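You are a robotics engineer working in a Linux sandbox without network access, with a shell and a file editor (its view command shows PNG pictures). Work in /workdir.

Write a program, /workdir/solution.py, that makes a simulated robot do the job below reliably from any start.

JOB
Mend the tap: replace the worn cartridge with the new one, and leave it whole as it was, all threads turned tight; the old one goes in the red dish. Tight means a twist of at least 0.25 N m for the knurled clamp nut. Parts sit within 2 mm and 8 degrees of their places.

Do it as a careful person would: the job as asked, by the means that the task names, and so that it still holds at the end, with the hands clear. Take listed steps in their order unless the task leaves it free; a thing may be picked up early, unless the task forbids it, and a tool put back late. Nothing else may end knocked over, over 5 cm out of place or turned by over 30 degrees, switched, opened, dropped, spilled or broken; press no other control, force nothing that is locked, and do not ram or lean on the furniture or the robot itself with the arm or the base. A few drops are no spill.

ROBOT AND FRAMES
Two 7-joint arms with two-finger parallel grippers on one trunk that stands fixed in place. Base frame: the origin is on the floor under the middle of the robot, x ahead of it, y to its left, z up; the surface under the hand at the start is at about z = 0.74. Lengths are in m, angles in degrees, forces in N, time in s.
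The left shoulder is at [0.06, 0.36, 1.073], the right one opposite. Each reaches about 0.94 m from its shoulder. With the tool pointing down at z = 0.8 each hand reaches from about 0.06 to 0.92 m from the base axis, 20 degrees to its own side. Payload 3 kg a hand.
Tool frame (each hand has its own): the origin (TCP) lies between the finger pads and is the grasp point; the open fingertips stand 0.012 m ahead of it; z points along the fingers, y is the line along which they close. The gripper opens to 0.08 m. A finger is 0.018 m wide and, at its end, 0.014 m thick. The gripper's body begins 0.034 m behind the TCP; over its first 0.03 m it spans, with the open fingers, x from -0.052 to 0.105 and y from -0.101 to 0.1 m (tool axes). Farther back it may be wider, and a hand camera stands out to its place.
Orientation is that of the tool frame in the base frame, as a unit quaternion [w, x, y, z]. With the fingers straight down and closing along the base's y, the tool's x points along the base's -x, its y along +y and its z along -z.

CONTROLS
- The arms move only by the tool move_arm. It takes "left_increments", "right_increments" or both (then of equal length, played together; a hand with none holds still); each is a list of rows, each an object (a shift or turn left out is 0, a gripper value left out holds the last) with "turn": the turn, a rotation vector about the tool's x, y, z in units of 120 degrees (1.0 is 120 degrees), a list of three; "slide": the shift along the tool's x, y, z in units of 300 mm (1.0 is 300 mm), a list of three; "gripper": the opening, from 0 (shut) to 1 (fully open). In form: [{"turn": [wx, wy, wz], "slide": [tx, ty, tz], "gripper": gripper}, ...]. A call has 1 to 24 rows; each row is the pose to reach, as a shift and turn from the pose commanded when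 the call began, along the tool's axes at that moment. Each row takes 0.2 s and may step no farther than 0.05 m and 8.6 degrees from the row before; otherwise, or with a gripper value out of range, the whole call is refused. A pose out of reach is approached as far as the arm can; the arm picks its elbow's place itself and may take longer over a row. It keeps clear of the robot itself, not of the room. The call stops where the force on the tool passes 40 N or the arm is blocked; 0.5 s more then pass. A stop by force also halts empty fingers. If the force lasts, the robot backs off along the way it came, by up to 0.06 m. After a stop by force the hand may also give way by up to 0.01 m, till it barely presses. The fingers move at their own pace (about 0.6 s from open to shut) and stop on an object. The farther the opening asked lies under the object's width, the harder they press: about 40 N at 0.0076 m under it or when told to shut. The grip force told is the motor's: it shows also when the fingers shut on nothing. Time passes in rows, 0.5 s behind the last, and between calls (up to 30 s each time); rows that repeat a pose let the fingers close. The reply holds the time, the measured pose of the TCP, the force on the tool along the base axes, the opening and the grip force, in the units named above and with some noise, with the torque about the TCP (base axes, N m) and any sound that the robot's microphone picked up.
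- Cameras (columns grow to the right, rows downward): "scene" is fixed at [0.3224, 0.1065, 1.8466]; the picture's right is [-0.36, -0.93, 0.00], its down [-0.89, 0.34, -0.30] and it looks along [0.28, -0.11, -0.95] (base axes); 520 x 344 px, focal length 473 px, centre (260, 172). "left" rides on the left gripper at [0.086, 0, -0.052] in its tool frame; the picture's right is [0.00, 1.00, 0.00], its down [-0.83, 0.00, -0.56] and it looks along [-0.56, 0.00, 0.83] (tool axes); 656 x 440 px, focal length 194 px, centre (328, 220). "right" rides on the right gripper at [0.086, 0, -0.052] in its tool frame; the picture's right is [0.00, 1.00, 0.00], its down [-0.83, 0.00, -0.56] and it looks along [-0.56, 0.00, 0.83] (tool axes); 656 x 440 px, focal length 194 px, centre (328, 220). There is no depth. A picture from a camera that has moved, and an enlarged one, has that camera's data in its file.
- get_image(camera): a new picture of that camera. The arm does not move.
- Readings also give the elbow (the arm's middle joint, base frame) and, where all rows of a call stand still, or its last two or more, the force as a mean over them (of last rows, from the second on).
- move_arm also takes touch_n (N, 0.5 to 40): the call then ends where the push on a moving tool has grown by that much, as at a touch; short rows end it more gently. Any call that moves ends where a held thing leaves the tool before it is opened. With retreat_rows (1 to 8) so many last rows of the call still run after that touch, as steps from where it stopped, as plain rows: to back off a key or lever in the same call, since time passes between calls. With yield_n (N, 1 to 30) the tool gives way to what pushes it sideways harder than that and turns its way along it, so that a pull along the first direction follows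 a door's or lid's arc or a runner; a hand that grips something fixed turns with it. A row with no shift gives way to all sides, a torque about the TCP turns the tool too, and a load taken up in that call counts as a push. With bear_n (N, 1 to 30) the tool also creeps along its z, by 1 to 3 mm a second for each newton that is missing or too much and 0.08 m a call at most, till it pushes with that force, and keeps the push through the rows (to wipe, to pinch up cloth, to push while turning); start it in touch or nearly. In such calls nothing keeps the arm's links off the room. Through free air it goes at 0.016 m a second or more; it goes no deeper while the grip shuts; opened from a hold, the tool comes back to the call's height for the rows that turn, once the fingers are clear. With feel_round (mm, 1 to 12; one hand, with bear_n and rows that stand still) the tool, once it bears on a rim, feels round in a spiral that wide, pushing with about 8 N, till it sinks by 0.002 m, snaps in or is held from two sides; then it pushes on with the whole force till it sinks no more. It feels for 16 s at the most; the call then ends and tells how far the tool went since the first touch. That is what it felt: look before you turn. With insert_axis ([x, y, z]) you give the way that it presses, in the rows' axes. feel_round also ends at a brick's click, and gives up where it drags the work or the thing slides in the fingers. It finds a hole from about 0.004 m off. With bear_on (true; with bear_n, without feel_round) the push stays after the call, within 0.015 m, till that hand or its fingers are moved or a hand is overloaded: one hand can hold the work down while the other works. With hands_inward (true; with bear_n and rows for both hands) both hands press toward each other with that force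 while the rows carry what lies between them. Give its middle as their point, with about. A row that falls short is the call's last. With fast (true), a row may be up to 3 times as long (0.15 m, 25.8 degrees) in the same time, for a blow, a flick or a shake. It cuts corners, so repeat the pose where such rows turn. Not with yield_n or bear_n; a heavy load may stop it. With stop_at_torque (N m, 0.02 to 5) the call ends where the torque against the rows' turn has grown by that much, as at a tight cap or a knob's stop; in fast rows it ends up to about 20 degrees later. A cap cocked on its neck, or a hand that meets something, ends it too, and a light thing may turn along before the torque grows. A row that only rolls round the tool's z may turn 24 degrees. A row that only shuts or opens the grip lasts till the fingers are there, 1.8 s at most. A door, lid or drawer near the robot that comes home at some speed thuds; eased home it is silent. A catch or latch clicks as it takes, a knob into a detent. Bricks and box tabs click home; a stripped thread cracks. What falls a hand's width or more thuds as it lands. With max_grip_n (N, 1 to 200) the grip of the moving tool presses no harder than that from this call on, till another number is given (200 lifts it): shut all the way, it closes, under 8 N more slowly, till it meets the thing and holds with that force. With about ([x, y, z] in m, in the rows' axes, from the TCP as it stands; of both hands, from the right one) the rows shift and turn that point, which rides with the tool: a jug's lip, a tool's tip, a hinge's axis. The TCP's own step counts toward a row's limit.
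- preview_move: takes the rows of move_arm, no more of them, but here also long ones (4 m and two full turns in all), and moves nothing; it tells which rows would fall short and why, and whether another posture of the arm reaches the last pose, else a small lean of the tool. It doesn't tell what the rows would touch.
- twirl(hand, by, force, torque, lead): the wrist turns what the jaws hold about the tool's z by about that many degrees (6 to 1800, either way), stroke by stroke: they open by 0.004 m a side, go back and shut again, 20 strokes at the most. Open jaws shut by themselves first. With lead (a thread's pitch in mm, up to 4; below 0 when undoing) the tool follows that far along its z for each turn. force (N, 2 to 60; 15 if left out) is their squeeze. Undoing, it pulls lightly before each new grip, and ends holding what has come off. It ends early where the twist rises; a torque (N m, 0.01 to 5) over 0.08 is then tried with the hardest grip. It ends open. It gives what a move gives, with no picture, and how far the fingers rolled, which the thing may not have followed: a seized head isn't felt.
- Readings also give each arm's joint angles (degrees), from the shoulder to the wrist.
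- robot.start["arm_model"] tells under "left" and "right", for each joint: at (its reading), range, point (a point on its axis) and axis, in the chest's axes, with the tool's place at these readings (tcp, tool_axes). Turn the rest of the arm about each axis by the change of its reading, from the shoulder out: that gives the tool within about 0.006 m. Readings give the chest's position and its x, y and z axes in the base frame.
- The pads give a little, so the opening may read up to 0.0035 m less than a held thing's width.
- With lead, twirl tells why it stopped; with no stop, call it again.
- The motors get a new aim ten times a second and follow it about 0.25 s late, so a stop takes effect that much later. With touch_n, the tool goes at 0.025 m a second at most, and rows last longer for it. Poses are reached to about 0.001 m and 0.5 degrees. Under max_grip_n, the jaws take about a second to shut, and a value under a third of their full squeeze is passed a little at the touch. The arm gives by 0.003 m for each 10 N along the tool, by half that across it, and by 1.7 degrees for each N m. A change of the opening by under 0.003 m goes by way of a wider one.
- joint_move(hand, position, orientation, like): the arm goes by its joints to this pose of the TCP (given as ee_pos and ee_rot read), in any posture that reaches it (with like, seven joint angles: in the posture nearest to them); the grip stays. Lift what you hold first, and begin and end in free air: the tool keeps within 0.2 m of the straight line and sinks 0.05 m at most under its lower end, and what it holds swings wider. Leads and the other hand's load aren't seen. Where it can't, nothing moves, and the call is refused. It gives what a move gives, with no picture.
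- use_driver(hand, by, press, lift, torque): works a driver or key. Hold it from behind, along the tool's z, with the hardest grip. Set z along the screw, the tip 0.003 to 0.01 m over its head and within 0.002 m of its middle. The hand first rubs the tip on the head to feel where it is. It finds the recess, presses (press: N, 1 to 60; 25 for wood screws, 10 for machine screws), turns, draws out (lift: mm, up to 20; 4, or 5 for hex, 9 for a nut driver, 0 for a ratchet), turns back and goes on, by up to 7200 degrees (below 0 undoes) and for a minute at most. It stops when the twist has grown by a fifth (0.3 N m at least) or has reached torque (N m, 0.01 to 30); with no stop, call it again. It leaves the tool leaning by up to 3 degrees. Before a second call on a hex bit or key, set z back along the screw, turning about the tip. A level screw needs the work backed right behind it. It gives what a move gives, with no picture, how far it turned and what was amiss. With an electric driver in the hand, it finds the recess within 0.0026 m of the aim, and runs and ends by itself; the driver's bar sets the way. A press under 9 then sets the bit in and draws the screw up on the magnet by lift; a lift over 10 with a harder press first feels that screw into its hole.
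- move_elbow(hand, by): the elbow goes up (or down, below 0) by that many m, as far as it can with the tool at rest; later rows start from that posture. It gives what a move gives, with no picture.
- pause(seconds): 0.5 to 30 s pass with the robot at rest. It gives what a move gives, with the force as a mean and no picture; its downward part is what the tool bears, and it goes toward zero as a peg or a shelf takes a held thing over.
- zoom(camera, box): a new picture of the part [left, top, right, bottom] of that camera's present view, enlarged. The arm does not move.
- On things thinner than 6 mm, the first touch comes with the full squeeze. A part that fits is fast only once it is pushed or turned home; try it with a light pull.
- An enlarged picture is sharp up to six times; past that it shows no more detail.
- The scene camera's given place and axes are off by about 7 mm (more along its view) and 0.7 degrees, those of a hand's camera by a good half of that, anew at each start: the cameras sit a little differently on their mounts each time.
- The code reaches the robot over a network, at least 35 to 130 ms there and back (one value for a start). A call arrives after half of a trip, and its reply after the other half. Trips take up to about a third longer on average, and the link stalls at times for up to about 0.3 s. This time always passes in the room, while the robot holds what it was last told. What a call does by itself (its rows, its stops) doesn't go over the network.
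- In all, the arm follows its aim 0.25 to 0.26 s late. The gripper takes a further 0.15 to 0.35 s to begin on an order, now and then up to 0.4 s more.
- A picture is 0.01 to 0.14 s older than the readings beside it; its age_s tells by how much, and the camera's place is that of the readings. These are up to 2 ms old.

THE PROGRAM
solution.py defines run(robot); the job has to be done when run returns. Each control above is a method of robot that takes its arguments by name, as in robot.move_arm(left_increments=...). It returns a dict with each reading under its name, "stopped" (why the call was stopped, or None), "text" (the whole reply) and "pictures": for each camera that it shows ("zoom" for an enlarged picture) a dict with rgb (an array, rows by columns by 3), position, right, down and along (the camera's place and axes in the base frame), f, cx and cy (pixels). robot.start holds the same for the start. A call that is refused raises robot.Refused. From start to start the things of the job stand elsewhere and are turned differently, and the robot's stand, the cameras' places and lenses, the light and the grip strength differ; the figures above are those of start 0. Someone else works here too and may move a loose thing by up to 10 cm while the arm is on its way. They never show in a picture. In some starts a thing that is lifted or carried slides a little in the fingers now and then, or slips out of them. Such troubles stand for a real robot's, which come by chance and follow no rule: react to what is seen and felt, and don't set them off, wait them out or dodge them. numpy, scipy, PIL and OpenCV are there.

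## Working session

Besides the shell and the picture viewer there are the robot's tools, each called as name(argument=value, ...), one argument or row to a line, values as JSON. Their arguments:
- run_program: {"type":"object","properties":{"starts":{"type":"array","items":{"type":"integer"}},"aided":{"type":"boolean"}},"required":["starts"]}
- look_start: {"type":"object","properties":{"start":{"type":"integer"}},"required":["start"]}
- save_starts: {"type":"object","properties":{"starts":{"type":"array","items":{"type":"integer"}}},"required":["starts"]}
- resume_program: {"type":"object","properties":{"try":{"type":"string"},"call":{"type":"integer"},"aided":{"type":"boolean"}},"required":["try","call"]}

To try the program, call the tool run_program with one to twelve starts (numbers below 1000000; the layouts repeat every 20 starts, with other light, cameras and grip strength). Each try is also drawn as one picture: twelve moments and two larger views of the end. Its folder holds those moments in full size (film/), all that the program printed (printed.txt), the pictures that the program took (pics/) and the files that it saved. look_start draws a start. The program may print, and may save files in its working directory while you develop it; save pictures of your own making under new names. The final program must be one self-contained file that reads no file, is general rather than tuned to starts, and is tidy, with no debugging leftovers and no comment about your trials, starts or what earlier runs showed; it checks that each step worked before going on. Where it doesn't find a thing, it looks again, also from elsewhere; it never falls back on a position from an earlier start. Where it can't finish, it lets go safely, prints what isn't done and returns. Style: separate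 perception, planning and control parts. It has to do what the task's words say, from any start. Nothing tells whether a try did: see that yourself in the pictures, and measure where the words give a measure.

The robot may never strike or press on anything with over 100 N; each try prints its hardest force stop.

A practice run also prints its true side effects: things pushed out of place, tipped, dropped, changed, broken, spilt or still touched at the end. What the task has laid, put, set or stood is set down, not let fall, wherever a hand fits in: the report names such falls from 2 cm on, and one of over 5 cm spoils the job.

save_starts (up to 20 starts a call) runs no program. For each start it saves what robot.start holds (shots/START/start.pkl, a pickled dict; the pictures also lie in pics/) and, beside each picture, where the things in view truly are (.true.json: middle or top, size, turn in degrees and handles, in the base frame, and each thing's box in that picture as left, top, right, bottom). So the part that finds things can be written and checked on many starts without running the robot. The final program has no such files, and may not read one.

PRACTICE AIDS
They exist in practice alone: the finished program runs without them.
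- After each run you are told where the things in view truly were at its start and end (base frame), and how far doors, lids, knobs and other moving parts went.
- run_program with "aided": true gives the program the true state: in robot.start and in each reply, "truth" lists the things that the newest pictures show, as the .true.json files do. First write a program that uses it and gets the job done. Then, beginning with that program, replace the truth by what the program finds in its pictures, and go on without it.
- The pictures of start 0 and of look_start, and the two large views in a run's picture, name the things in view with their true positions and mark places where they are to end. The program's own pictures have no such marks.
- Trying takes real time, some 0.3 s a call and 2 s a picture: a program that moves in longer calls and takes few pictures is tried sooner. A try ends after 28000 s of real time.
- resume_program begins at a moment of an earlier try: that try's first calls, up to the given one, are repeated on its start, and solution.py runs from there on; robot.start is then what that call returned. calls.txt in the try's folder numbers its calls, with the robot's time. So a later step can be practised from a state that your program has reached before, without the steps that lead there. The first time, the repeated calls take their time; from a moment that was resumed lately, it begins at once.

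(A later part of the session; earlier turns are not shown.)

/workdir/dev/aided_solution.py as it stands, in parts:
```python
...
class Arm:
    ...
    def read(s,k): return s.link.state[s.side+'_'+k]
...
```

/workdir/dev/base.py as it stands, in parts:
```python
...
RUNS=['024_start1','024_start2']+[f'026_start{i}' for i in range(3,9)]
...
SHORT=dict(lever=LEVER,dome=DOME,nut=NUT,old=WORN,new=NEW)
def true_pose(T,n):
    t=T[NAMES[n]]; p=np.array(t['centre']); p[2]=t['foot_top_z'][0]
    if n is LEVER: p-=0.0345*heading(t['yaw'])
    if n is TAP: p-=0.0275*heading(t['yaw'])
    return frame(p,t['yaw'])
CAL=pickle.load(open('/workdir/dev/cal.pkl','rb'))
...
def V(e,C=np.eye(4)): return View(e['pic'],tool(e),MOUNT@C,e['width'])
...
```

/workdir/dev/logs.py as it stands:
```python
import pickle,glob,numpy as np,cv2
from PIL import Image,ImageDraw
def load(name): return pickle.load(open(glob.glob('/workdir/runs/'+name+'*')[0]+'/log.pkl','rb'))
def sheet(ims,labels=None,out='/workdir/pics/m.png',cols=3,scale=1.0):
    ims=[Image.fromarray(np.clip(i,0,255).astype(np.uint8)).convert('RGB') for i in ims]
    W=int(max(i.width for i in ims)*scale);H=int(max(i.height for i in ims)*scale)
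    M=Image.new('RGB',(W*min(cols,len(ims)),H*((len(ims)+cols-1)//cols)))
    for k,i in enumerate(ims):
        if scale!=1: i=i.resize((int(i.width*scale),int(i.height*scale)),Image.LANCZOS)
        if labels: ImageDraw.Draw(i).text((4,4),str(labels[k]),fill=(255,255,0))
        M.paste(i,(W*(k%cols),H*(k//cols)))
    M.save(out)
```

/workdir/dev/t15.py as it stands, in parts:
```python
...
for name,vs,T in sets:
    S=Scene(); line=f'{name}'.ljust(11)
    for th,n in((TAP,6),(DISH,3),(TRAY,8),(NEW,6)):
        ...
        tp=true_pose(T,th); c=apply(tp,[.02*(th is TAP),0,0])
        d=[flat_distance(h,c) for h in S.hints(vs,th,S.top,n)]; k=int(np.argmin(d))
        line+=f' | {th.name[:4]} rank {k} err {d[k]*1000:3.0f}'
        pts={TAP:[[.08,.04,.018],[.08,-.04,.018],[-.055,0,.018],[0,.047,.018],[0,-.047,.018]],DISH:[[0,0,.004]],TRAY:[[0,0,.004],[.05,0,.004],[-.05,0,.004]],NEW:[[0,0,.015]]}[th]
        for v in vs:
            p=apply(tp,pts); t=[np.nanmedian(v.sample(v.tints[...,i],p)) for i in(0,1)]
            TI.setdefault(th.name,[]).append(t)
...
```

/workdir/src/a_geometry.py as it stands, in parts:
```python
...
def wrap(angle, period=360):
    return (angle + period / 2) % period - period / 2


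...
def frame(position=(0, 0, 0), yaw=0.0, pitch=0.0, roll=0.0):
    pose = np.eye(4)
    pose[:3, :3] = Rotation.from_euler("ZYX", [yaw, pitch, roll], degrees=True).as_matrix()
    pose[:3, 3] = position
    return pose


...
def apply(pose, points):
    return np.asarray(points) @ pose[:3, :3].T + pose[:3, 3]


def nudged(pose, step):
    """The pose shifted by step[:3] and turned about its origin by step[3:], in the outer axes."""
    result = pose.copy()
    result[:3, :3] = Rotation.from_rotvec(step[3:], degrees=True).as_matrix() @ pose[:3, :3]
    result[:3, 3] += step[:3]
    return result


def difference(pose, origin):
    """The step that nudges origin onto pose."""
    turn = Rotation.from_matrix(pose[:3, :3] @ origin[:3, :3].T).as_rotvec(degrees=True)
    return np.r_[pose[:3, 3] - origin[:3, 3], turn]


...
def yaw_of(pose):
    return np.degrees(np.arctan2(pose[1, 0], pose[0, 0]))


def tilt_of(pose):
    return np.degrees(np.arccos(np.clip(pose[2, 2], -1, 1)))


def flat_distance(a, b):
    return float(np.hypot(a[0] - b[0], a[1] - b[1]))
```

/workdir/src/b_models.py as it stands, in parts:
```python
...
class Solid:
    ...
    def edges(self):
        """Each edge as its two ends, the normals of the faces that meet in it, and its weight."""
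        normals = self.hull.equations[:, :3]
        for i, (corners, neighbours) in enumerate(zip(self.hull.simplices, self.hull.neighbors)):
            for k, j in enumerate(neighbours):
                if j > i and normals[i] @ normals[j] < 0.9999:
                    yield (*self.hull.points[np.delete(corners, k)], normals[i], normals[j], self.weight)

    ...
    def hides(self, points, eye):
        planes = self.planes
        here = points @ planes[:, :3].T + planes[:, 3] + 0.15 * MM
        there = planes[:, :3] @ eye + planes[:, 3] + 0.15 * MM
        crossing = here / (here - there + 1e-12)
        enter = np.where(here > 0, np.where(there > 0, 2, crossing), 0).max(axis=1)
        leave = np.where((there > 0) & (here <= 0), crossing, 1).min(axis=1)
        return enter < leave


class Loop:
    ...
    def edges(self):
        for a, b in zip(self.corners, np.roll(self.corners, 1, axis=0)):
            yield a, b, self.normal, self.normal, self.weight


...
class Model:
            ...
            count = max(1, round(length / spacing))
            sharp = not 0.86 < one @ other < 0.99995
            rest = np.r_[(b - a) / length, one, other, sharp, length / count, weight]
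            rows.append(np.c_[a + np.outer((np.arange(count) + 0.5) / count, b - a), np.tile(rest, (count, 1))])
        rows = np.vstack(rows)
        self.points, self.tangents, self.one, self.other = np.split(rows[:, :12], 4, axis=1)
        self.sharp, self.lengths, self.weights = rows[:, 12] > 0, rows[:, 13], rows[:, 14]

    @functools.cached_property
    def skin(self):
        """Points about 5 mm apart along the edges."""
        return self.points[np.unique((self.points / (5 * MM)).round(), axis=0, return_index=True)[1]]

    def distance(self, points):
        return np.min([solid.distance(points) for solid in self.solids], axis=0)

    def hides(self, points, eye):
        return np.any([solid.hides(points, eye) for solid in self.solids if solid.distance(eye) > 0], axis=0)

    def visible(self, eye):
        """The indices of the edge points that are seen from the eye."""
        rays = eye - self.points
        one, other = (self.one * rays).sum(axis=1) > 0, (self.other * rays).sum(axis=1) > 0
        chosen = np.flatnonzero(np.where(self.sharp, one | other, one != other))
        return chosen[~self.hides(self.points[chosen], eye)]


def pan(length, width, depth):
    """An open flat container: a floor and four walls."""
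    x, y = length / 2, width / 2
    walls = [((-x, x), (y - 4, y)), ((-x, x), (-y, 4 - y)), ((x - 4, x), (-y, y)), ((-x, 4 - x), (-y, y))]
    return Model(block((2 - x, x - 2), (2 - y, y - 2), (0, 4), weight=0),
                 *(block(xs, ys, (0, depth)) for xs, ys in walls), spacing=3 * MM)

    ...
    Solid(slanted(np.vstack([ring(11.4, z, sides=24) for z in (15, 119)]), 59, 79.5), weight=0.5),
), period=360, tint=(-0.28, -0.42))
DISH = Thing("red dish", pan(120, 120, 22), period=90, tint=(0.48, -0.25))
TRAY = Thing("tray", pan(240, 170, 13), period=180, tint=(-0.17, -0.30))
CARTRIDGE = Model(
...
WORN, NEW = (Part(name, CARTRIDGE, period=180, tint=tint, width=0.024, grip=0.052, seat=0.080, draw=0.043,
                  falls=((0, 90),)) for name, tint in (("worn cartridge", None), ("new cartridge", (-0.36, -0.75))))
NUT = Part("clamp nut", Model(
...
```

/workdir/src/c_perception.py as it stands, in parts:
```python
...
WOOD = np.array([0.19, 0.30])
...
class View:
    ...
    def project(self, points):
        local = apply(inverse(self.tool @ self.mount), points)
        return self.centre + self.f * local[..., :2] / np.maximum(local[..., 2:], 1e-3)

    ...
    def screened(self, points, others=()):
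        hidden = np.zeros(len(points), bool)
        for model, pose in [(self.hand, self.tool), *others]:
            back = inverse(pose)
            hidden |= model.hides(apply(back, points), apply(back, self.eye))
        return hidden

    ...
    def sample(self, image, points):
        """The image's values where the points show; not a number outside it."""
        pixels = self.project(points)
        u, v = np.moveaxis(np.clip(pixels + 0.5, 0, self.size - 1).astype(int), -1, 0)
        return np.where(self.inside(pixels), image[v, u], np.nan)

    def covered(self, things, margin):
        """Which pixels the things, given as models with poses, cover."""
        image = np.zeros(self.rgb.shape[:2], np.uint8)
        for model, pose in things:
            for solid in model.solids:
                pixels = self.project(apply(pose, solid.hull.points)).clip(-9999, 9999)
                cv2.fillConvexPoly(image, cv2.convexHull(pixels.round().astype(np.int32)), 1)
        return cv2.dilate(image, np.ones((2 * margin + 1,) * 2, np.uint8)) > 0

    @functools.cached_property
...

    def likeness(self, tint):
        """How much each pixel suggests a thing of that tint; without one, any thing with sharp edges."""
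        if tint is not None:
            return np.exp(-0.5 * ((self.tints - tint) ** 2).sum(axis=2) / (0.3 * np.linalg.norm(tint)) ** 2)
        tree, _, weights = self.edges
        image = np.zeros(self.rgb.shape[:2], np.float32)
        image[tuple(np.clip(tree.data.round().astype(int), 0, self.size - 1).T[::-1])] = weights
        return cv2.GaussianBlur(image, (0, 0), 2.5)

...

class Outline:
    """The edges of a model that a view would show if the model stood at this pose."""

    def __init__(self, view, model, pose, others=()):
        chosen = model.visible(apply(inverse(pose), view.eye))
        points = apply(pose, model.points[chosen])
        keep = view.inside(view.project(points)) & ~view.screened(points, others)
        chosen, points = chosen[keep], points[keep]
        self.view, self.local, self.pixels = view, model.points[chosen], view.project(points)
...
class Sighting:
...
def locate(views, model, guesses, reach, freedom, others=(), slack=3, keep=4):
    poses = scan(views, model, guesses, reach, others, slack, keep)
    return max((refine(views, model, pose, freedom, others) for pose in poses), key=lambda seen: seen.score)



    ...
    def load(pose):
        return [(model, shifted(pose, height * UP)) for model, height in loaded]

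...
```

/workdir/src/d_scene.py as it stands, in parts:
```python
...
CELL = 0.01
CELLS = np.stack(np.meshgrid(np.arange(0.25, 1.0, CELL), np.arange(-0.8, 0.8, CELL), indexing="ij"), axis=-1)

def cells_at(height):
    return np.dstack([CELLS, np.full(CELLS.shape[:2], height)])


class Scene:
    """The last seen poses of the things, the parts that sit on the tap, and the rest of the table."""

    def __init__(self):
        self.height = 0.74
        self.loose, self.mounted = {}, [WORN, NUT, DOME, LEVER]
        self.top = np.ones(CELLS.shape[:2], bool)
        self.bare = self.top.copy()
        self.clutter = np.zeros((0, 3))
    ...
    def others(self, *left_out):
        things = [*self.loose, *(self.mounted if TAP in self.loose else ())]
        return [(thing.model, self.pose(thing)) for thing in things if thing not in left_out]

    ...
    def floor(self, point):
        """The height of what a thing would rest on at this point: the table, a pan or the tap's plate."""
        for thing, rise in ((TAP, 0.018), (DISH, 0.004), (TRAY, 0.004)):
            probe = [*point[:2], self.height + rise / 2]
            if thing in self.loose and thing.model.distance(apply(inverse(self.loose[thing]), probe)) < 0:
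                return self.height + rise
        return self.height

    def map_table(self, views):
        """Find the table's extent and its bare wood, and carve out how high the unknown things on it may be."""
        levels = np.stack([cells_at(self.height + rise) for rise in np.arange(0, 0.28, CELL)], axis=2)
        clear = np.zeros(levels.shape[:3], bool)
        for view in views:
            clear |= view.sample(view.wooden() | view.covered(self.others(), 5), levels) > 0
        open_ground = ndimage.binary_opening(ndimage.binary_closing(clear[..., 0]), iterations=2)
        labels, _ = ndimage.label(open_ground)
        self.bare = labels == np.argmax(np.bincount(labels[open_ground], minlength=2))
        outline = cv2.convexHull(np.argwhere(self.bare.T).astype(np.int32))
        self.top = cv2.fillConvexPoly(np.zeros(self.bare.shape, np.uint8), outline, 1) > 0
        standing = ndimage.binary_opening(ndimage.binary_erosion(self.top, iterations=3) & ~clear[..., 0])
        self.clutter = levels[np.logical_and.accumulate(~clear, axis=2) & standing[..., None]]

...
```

View /workdir/pics/m.png

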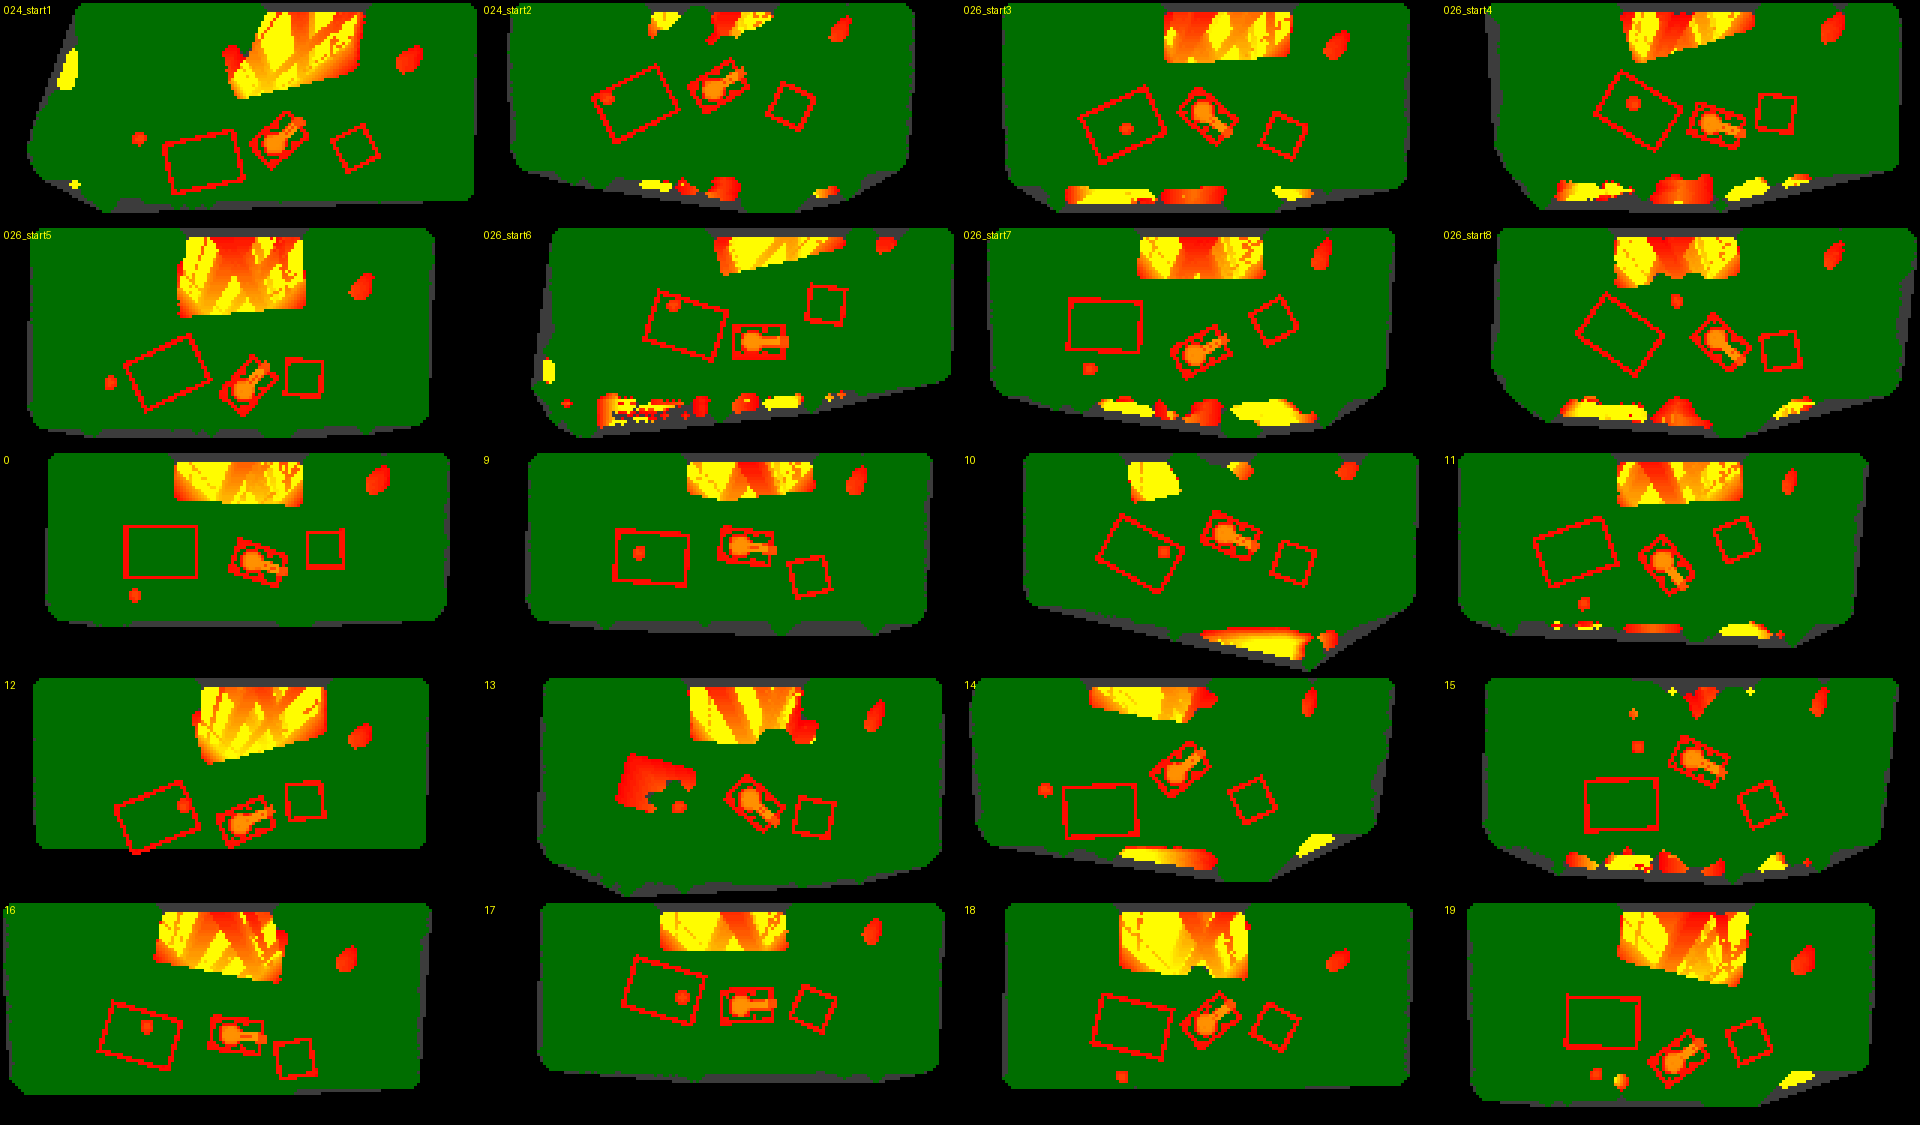

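```bash
cd /workdir && python - <<'E'
s=open('src/c_perception.py').read()
a=s.index('    def likeness(');b=s.index('class Outline')
s=s[:a]+'''    @functools.cached_property
    def edge_image(self):
        tree, _, weights = self.edges
        image = np.zeros(self.rgb.shape[:2], np.float32)
        image[tuple(np.clip(tree.data.round().astype(int), 0, self.size - 1).T[::-1])] = weights
        return image

    def likeness(self, tint):
        """How much each pixel suggests a thing of that tint; without one, any thing with sharp edges."""
        if tint is None:
            return cv2.GaussianBlur(self.edge_image, (0, 0), 2.5)
        depth = self.tints @ tint / np.dot(tint, tint)
        aside = np.linalg.norm(self.tints - depth[..., None] * tint, axis=2) / np.linalg.norm(tint)
        return np.clip(2.2 * depth - 1.2, 0, 1) * np.exp(-0.5 * (aside / 0.25) ** 2 - np.maximum(depth - 1.2, 0))

    def table_wood(self):
        """The largest stretch of wood-coloured pixels that no sharp edge cuts."""
        along = WOOD / np.linalg.norm(WOOD)
        depth, hue = self.tints @ along, self.tints @ [along[1], -along[0]]
        wooden = (depth > -0.11) & (depth < 0.2) & (abs(hue) < 0.055)
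        labels, _ = ndimage.label(ndimage.binary_erosion(wooden & (self.edge_image < 0.3), iterations=2))
        return ndimage.binary_dilation(labels == np.bincount(labels[labels > 0], minlength=2).argmax(), iterations=2)


'''+s[b:]
s=s.replace('''            for solid in model.solids:
                pixels = self.project(apply(pose, solid.hull.points)).clip(-9999, 9999)
                cv2.fillConvexPoly(image, cv2.convexHull(pixels.round().astype(np.int32)), 1)
''','''            for solid in model.solids:
                pixels = self.project(apply(pose, solid.hull.points))
                if abs(pixels).max() < 9999:
                    cv2.fillConvexPoly(image, cv2.convexHull(pixels.round().astype(np.int32)), 1)
''')
open('src/c_perception.py','w').write(s)
s=open('src/b_models.py').read()
s=s.replace('tint=(-0.28, -0.42)','tint=(-0.24, -0.36)').replace('tint=(0.48, -0.25)','tint=(0.48, -0.22)').replace('tint=(-0.17, -0.30)','tint=(-0.14, -0.25)').replace('(-0.36, -0.75)','(-0.32, -0.58)')
open('src/b_models.py','w').write(s)
s=open('src/d_scene.py').read()
s=s.replace('np.arange(0.25, 1.0, CELL)','np.arange(0.25, 1.15, CELL)')
a=s.index('        clear = np.zeros(levels');
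s=s[:a]+'''        wood, strange = np.zeros((2, *levels.shape[:3]), bool)
        for view in views:
            table, known = view.table_wood(), view.covered([*self.others(), (view.hand, view.tool)], 5)
            wood |= view.sample(table, levels) > 0
            strange |= view.sample(~table & ~known, levels) > 0
        self.bare = ndimage.binary_opening(wood[..., 0])
        outline = cv2.convexHull(np.argwhere(self.bare.T).astype(np.int32))
        self.top = cv2.fillConvexPoly(np.zeros(self.bare.shape, np.uint8), outline, 1) > 0
        standing = ndimage.binary_erosion(self.top, iterations=3) & strange[..., 0] & ~wood[..., 0]
        self.clutter = levels[np.logical_and.accumulate(~wood, axis=2) & ndimage.binary_opening(standing)[..., None]]

    def hints(self, view, thing, area):
        """The places in the area where the picture suggests the thing, the likeliest first."""
        likeness = view.likeness(thing.tint) * ~view.covered([(view.hand, view.tool)], 5)
        interest = np.nan_to_num(view.sample(likeness, cells_at(self.height + 0.015))) * (area & self.top)
        interest[tuple(cell_of(self.clutter).T)] = 0
        size = np.ptp(thing.model.corners, axis=0)[:2].min()
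        interest = ndimage.gaussian_filter(interest, size / 3 / CELL)
        while interest.max() > 0.005:
            place = CELLS[np.unravel_index(interest.argmax(), interest.shape)]
            interest[np.abs(CELLS - place).max(axis=2) < 0.04 + size / 3] = 0
            yield np.r_[place, self.floor(place)]


'''
s=s.replace('''class Scene:''','''def cell_of(points):
    return np.clip(np.round((points[..., :2] - CELLS[0, 0]) / CELL), 0, np.array(CELLS.shape[:2]) - 1).astype(int)


class Scene:''')
open('src/d_scene.py','w').write(s)
s=open('dev/t15.py').read()
s=s.replace('''d=[flat_distance(h,c) for h in S.hints(vs,th,S.top,n)]; k=int(np.argmin(d))
        line+=f' | {th.name[:4]} rank {k} err {d[k]*1000:3.0f}\'''','''line+=f' | {th.name[:4]}'
        for v in vs:
            d=[flat_distance(h,c) for h in itertools.islice(S.hints(v,th,S.top),10)]+[9]; ok=[i for i,x in enumerate(d) if x<(.03 if th is NEW else .07)]; k=ok[0] if ok else int(np.argmin(d))
            line+=f' #{k} {min(d[k],.999)*1000:3.0f}\'''')
open('dev/t15.py','w').write(s)
E
cd dev && time python -W ignore t15.py 2>&1 | head -20
```

```text
024_start1  | tap #0 999 #0 999 | red  #0 999 #0 999 | tray #0 999 #0 999 | new  #0 999 #0 999
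024_start2  | tap #0 999 #0 999 | red  #0 999 #0 999 | tray #0 999 #0 999 | new  #0 999 #0 999
026_start3  | tap #0 999 #0 999 | red  #0 999 #0 999 | tray #0 999 #0 999 | new  #0 999 #0 999
026_start4  | tap #0 999 #0 999 | red  #0 999 #0 999 | tray #0 999 #0 999 | new  #0 999 #0 999
026_start5  | tap #0 999 #0 999 | red  #0 999 #0 999 | tray #0 999 #0 999 | new  #0 999 #0 999
026_start6  | tap #0 999 #0 999 | red  #0 999 #0 999 | tray #0 999 #0 999 | new  #0 999 #0 999
026_start7  | tap #0 999 #0 999 | red  #0 999 #0 999 | tray #0 999 #0 999 | new  #0 999 #0 999
026_start8  | tap #0 999 #0 999 | red  #0 999 #0 999 | tray #0 999 #0 999 | new  #0 999 #0 999
0           | tap #0 999 #0 999 | red  #0 999 #0 999 | tray #0 999 #0 999 | new  #0 999 #0 999
9           | tap #0 999 #0 999 | red  #0 999 #0 999 | tray #0 999 #0 999 | new  #0 999 #0 999
10          | tap #0 999 #0 999 | red  #0 999 #0 999 | tray #0 999 #0 999 | new  #0 999 #0 999
11          | tap #0 999 #0 999 | red  #0 999 #0 999 | tray #0 999 #0 999 | new  #0 999 #0 999
12          | tap #0 999 #0 999 | red  #0 999 #0 999 | tray #0 999 #0 999 | new  #0 999 #0 999
13          | tap #0 999 #0 999 | red  #0 999 #0 999 | new  #0 999 #0 999
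14          | tap #0 999 #0 999 | red  #0 999 #0 999 | tray #0 999 #0 999 | new  #0 999 #0 999
15          | tap #0 999 #0 999 | red  #0 999 #0 999 | tray #0 999 #0 999 | new  #0 999 #0 999
16          | tap #0 999 #0 999 | red  #0 999 #0 999 | tray #0 999 #0 999 | new  #0 999 #0 999
17          | tap #0 999 #0 999 | red  #0 999 #0 999 | tray #0 999 #0 999 | new  #0 999 #0 999
18          | tap #0 999 #0 999 | red  #0 999 #0 999 | tray #0 999 #0 999 | new  #0 999 #0 999
19          | tap #0 999 #0 999 | red  #0 999 #0 999 | tray #0 999 #0 999 | new  #0 999 #0 999
real	0m8.047s
user	0m7.176s
sys	0m1.030s
```

```bash
cd /workdir && python - <<'E'
s=open('src/c_perception.py').read()
a=s.index('    def covered(');b=s.index('    @functools.cached_property\n    def tints')
s=s[:a]+s[b:]
s=s.replace('''        hidden = np.zeros(len(points), bool)
''','''        hidden = np.zeros(points.shape[:-1], bool)
''')
open('src/c_perception.py','w').write(s)
s=open('src/b_models.py').read()
s=s.replace("0).max(axis=1)\n        leave","0).max(axis=-1)\n        leave").replace("crossing, 1).min(axis=1)","crossing, 1).min(axis=-1)")
open('src/b_models.py','w').write(s)
s=open('src/d_scene.py').read()
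a=s.index('        wood, strange = ');b=s.index('        self.bare = ndimage.binary_opening')
s=s[:a]+'''        wood, strange = np.zeros(levels.shape[:3], bool), np.zeros(levels.shape[:2], bool)
        for view in views:
            seen = view.sample(view.table_wood(), levels)
            known = ndimage.binary_dilation(view.screened(cells_at(self.height + 2 * MM), self.others()), iterations=2)
            wood |= seen == 1
            strange |= (seen[..., 0] == 0) & ~known
'''+s[b:]
s=s.replace("& strange[..., 0] &","& strange &")
a=s.index("        likeness = view.likeness");b=s.index("        interest[tuple(cell_of")
s=s[:a]+'''        points = cells_at(self.height + 0.015)
        interest = np.nan_to_num(view.sample(view.likeness(thing.tint), points)) * (area & self.top & ~view.screened(points))
'''+s[b:]
open('src/d_scene.py','w').write(s)
E
cd dev && time python -W ignore t15.py 2>&1 | head -20
```

```text
024_start1  | tap #0  54 #2  51 | red  #0  14 #0  10 | tray #3   5 #1   8 | new  #6  10 #0   2
024_start2  | tap #0  54 #0  41 | red  #0  13 #0   3 | tray #0   6 #0   6 | new  #0  12 #0  10
026_start3  | tap #0  39 #1  40 | red  #0  14 #0  18 | tray #0  11 #1  21 | new  #1   6 #0  11
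026_start4  | tap #0  58 #2  43 | red  #0  17 #0   8 | tray #0   6 #1  21 | new  #0   9 #0   1
026_start5  | tap #0  56 #1  40 | red  #0  18 #0  14 | tray #3  17 #8  38 | new  #9 376 #0   7
026_start6  | tap #0  55 #0  38 | red  #0  23 #0   1 | tray #0   9 #1  13 | new  #0   7 #0   3
026_start7  | tap #1  56 #1  45 | red  #0   9 #0   4 | tray #0   9 #0  12 | new  #1 319 #0   6
026_start8  | tap #0  43 #1  33 | red  #0  11 #0   5 | tray #0  10 #0  14 | new  #0   6 #0   6
0           | tap #0  56 #1  37 | red  #0  11 #0   9 | tray #3 329 #8 271 | new  #5   4 #0  11
9           | tap #1  44 #1  51 | red  #0   5 #0  24 | tray #5 331 #3 336 | new  #2   5 #0   5
10          | tap #0  47 #0  40 | red  #0   6 #0  10 | tray #6  38 #4  52 | new  #3   7 #0   8
11          | tap #0  42 #0  45 | red  #0  16 #0   7 | tray #2  24 #1  33 | new  #2 259 #0   5
12          | tap #0  56 #1  36 | red  #0  12 #0   5 | tray #7  21 #9 354 | new  #7  16 #0   3
13          | tap #1  48 #1  38 | red  #0  11 #0   7 | new  #0   4 #0   6
14          | tap #0  50 #0  40 | red  #0   7 #0   7 | tray #9 400 #9 399 | new  #0  10 #2  20
15          | tap #0  36 #0  36 | red  #0   4 #0  12 | tray #3  30 #1  43 | new  #1   6 #0   6
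16          | tap #0  54 #0  50 | red  #0   9 #0   5 | tray #6 369 #3 368 | new  #2  13 #0   5
17          | tap #1  45 #1  49 | red  #0   6 #0  14 | tray #6  22 #5  32 | new  #1  10 #0  10
18          | tap #0  60 #0  40 | red  #0  15 #0   9 | tray #6 307 #7  41 | new  #6   6 #0   6
19          | tap #1  48 #1  39 | red  #0  24 #0  14 | tray #8  43 #5 359 | new  #3 220 #4 236
real	0m19.654s
user	0m17.778s
sys	0m2.023s
```

```bash
cd /workdir && python - <<'E'
s=open('src/c_perception.py').read()
a=s.index('    @functools.cached_property\n    def tints');b=s.index('    @functools.cached_property\n    def edge_image')
s=s[:a]+'''    @functools.cached_property
    def colours(self):
        """Each pixel's tint (log ratios of red to green and green to blue) and lightness, as against the wood."""
        logs = np.log(cv2.GaussianBlur(self.rgb, (0, 0), 1.2) + 12)
        tints, lightness = -np.diff(logs, axis=2), logs.mean(axis=2)
        wood = WOOD
        for _ in range(4):
            apart = np.linalg.norm(tints - wood, axis=2)
            near = apart < apart.min() + 0.08
            wood = np.median(tints[near], axis=0)
        return tints - wood, lightness - np.median(lightness[near])

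'''+s[b:]
a=s.index("        depth = self.tints @ tint");b=s.index("    def table_wood")
s=s[:a]+'''        tints, lightness = self.colours
        depth = tints @ tint / np.dot(tint, tint)
        aside = np.linalg.norm(tints - depth[..., None] * tint, axis=2) / np.linalg.norm(tint)
        misfit = 0.5 * (aside / 0.25) ** 2 + np.maximum(depth - 1.2, 0) + np.maximum(lightness, 0) / 0.08
        return np.clip(2.2 * depth - 1.2, 0, 1) * np.exp(-misfit)

'''+s[b:]
s=s.replace("depth, hue = self.tints @ along, self.tints @ [along[1], -along[0]]","depth, hue = self.colours[0] @ along, self.colours[0] @ [along[1], -along[0]]")
open('src/c_perception.py','w').write(s)
s=open('dev/t15.py').read()
s=s.replace("S=Scene(); line","S=Scene(); S.map_table(vs); S.clutter=S.clutter[:0]; line").replace("v.tints[","v.colours[0][")
open('dev/t15.py','w').write(s)
E
cd dev && time python -W ignore t15.py 2>&1 | head -20
cat > t16.py <<'E'
from base import *
R={}
for run in RUNS:
    L=load(run); C,T0=CAL[run]
    for e in L:
        t=e['tag'].split()
        if e['side']!='right' or t[0] not in('attap','seated','hover','at'): continue
        P=SHORT[t[1]]; v=V(e,C); tp=true_pose(e['truth'],P)
        if t[0] in('attap','seated'):
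            S=Scene(); S.loose[TAP]=T0; S.mounted={LEVER:[WORN,NUT,DOME],DOME:[WORN,NUT],NUT:[WORN]}.get(P,[]); 
            g=frame([*tp[:2,3],.74+P.seat],yaw_of(true_pose(e['truth'],TAP)))
            s=locate([v],P.model,[nudged(g,[0,0,.004,0,0,a]) for a in((-8,0,8) if P.period else (0,))],(.001,.001,.012),(.0006,.0006,.005,1,1,5*(P.period>0)),S.others())
            d=difference(s.pose,g)
            if t[0]=='seated' and tp[2,3]>g[2,3]+.0015: print('not seated',run,e['tag'],tp[2,3]-g[2,3],d)
            R.setdefault(e['tag'],[]).append([s.score,*d[:3]*1000,tilt_of(s.pose),d[5]])
        elif P is NEW:
            ss=[locate([v],P.model,[nudged(tp,[0,0,0,0,0,a+b]) for a in(-10,0,10)],(.006,.006,0),(.003,.003,.001,.5,.5,6)) for b in(0,90)]
            print(run,e['tag'],[round(s.score,3) for s in ss],[round(wrap(yaw_of(s.pose)-yaw_of(tp),180),1) for s in ss])
for k,r in R.items(): r=np.array(r); print(k.ljust(13),len(r),'min',r[:,0].min().round(2),'mean',r.mean(0).round(2),'std',r.std(0).round(2))
E
python t16.py
```

```text
024_start1  | tap #0  54 #1  51 | red  #0  14 #0  10 | tray #0  23 #0   8 | new  #5  10 #0   2
024_start2  | tap #0  54 #0  31 | red  #0  16 #0  10 | tray #0  11 #0   6 | new  #0  12 #0  10
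026_start3  | tap #0  39 #1  40 | red  #0  14 #0  18 | tray #0  11 #0  21 | new  #1   6 #0  11
026_start4  | tap #0  58 #1  43 | red  #0  17 #0   8 | tray #0  15 #0  21 | new  #0   9 #0   1
026_start5  | tap #0  56 #0  39 | red  #0  18 #0  14 | tray #0  12 #0  38 | new  #6 376 #0   7
026_start6  | tap #0  55 #0  38 | red  #0  66 #0  66 | tray #0   9 #0  13 | new  #0   7 #0   3
026_start7  | tap #0  56 #0  45 | red  #0  25 #0  24 | tray #0  19 #0  22 | new  #1 319 #0   6
026_start8  | tap #0  43 #0  33 | red  #0  11 #0   5 | tray #0  10 #0  14 | new  #0   6 #0   6
0           | tap #0  56 #0  37 | red  #0  11 #0   9 | tray #0  45 #0  65 | new  #4   4 #0  11
9           | tap #0  44 #0  51 | red  #0   5 #0  24 | tray #0  55 #0  65 | new  #2   5 #0   5
10          | tap #0  47 #0  40 | red  #0   6 #0  10 | tray #0  38 #0  52 | new  #2   7 #0   8
11          | tap #0  52 #0  45 | red  #0  16 #0   7 | tray #0  24 #0  33 | new  #2 259 #0   5
12          | tap #0  56 #0  36 | red  #0  12 #0   5 | tray #0  21 #0   1 | new  #5  16 #0   3
13          | tap #0  48 #1  38 | red  #0  11 #0   7 | new  #0   4 #0   6
14          | tap #0  50 #0  40 | red  #0   7 #0   7 | tray #0  54 #0  54 | new  #0  10 #2  20
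15          | tap #0  36 #0  36 | red  #0   4 #0  12 | tray #0  30 #0  43 | new  #1   6 #0   6
16          | tap #0  54 #0  50 | red  #0   9 #0   5 | tray #0  51 #5  33 | new  #2  13 #0   5
17          | tap #0  55 #0  49 | red  #0   6 #0  14 | tray #0  22 #0  43 | new  #1  10 #0  10
18          | tap #0  60 #0  40 | red  #0  15 #0   9 | tray #0  25 #0  41 | new  #5   6 #0   6
19          | tap #0  48 #0  39 | red  #0  24 #0  14 | tray #0  43 #0  43 | new  #2 220 #3 236
026_start8 hover new [np.float64(0.397), np.float64(0.362)] [np.float64(-0.7), np.float64(89.1)]
026_start8 at new [np.float64(0.402), np.float64(0.35)] [np.float64(-0.5), np.float64(-89.8)]
attap lever   8 min 0.42 mean [ 0.43 -0.13  0.35 -0.36  0.34 -0.02] std [0.01 0.43 0.53 0.14 0.18 0.22]
attap dome    8 min 0.3 mean [ 0.32  0.09  0.22 -0.16  0.16  0.  ] std [0.01 0.41 0.43 0.37 0.07 0.  ]
attap nut     7 min 0.46 mean [ 0.48  0.2   0.35 -0.49  0.4   0.  ] std [0.02 0.31 0.37 0.22 0.09 0.  ]
attap old     7 min 0.41 mean [ 0.43  0.06 -0.14  0.11  0.24 -0.18] std [0.02 0.17 0.16 0.27 0.12 0.63]
seated nut    6 min 0.44 mean [ 0.47  0.33 -0.01 -0.34  0.36  0.  ] std [0.02 0.4  0.23 0.14 0.15 0.  ]
seated dome   6 min 0.28 mean [ 0.32 -0.18  0.42 -0.17  0.18  0.  ] std [0.02 0.26 0.32 0.29 0.13 0.  ]
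seated lever  5 min 0.42 mean [ 0.43  0.06  0.42 -0.19  0.43  0.01] std [0.01 0.2  0.35 0.34 0.12 0.16]
real	0m20.465s
user	0m18.883s
sys	0m1.692s
```

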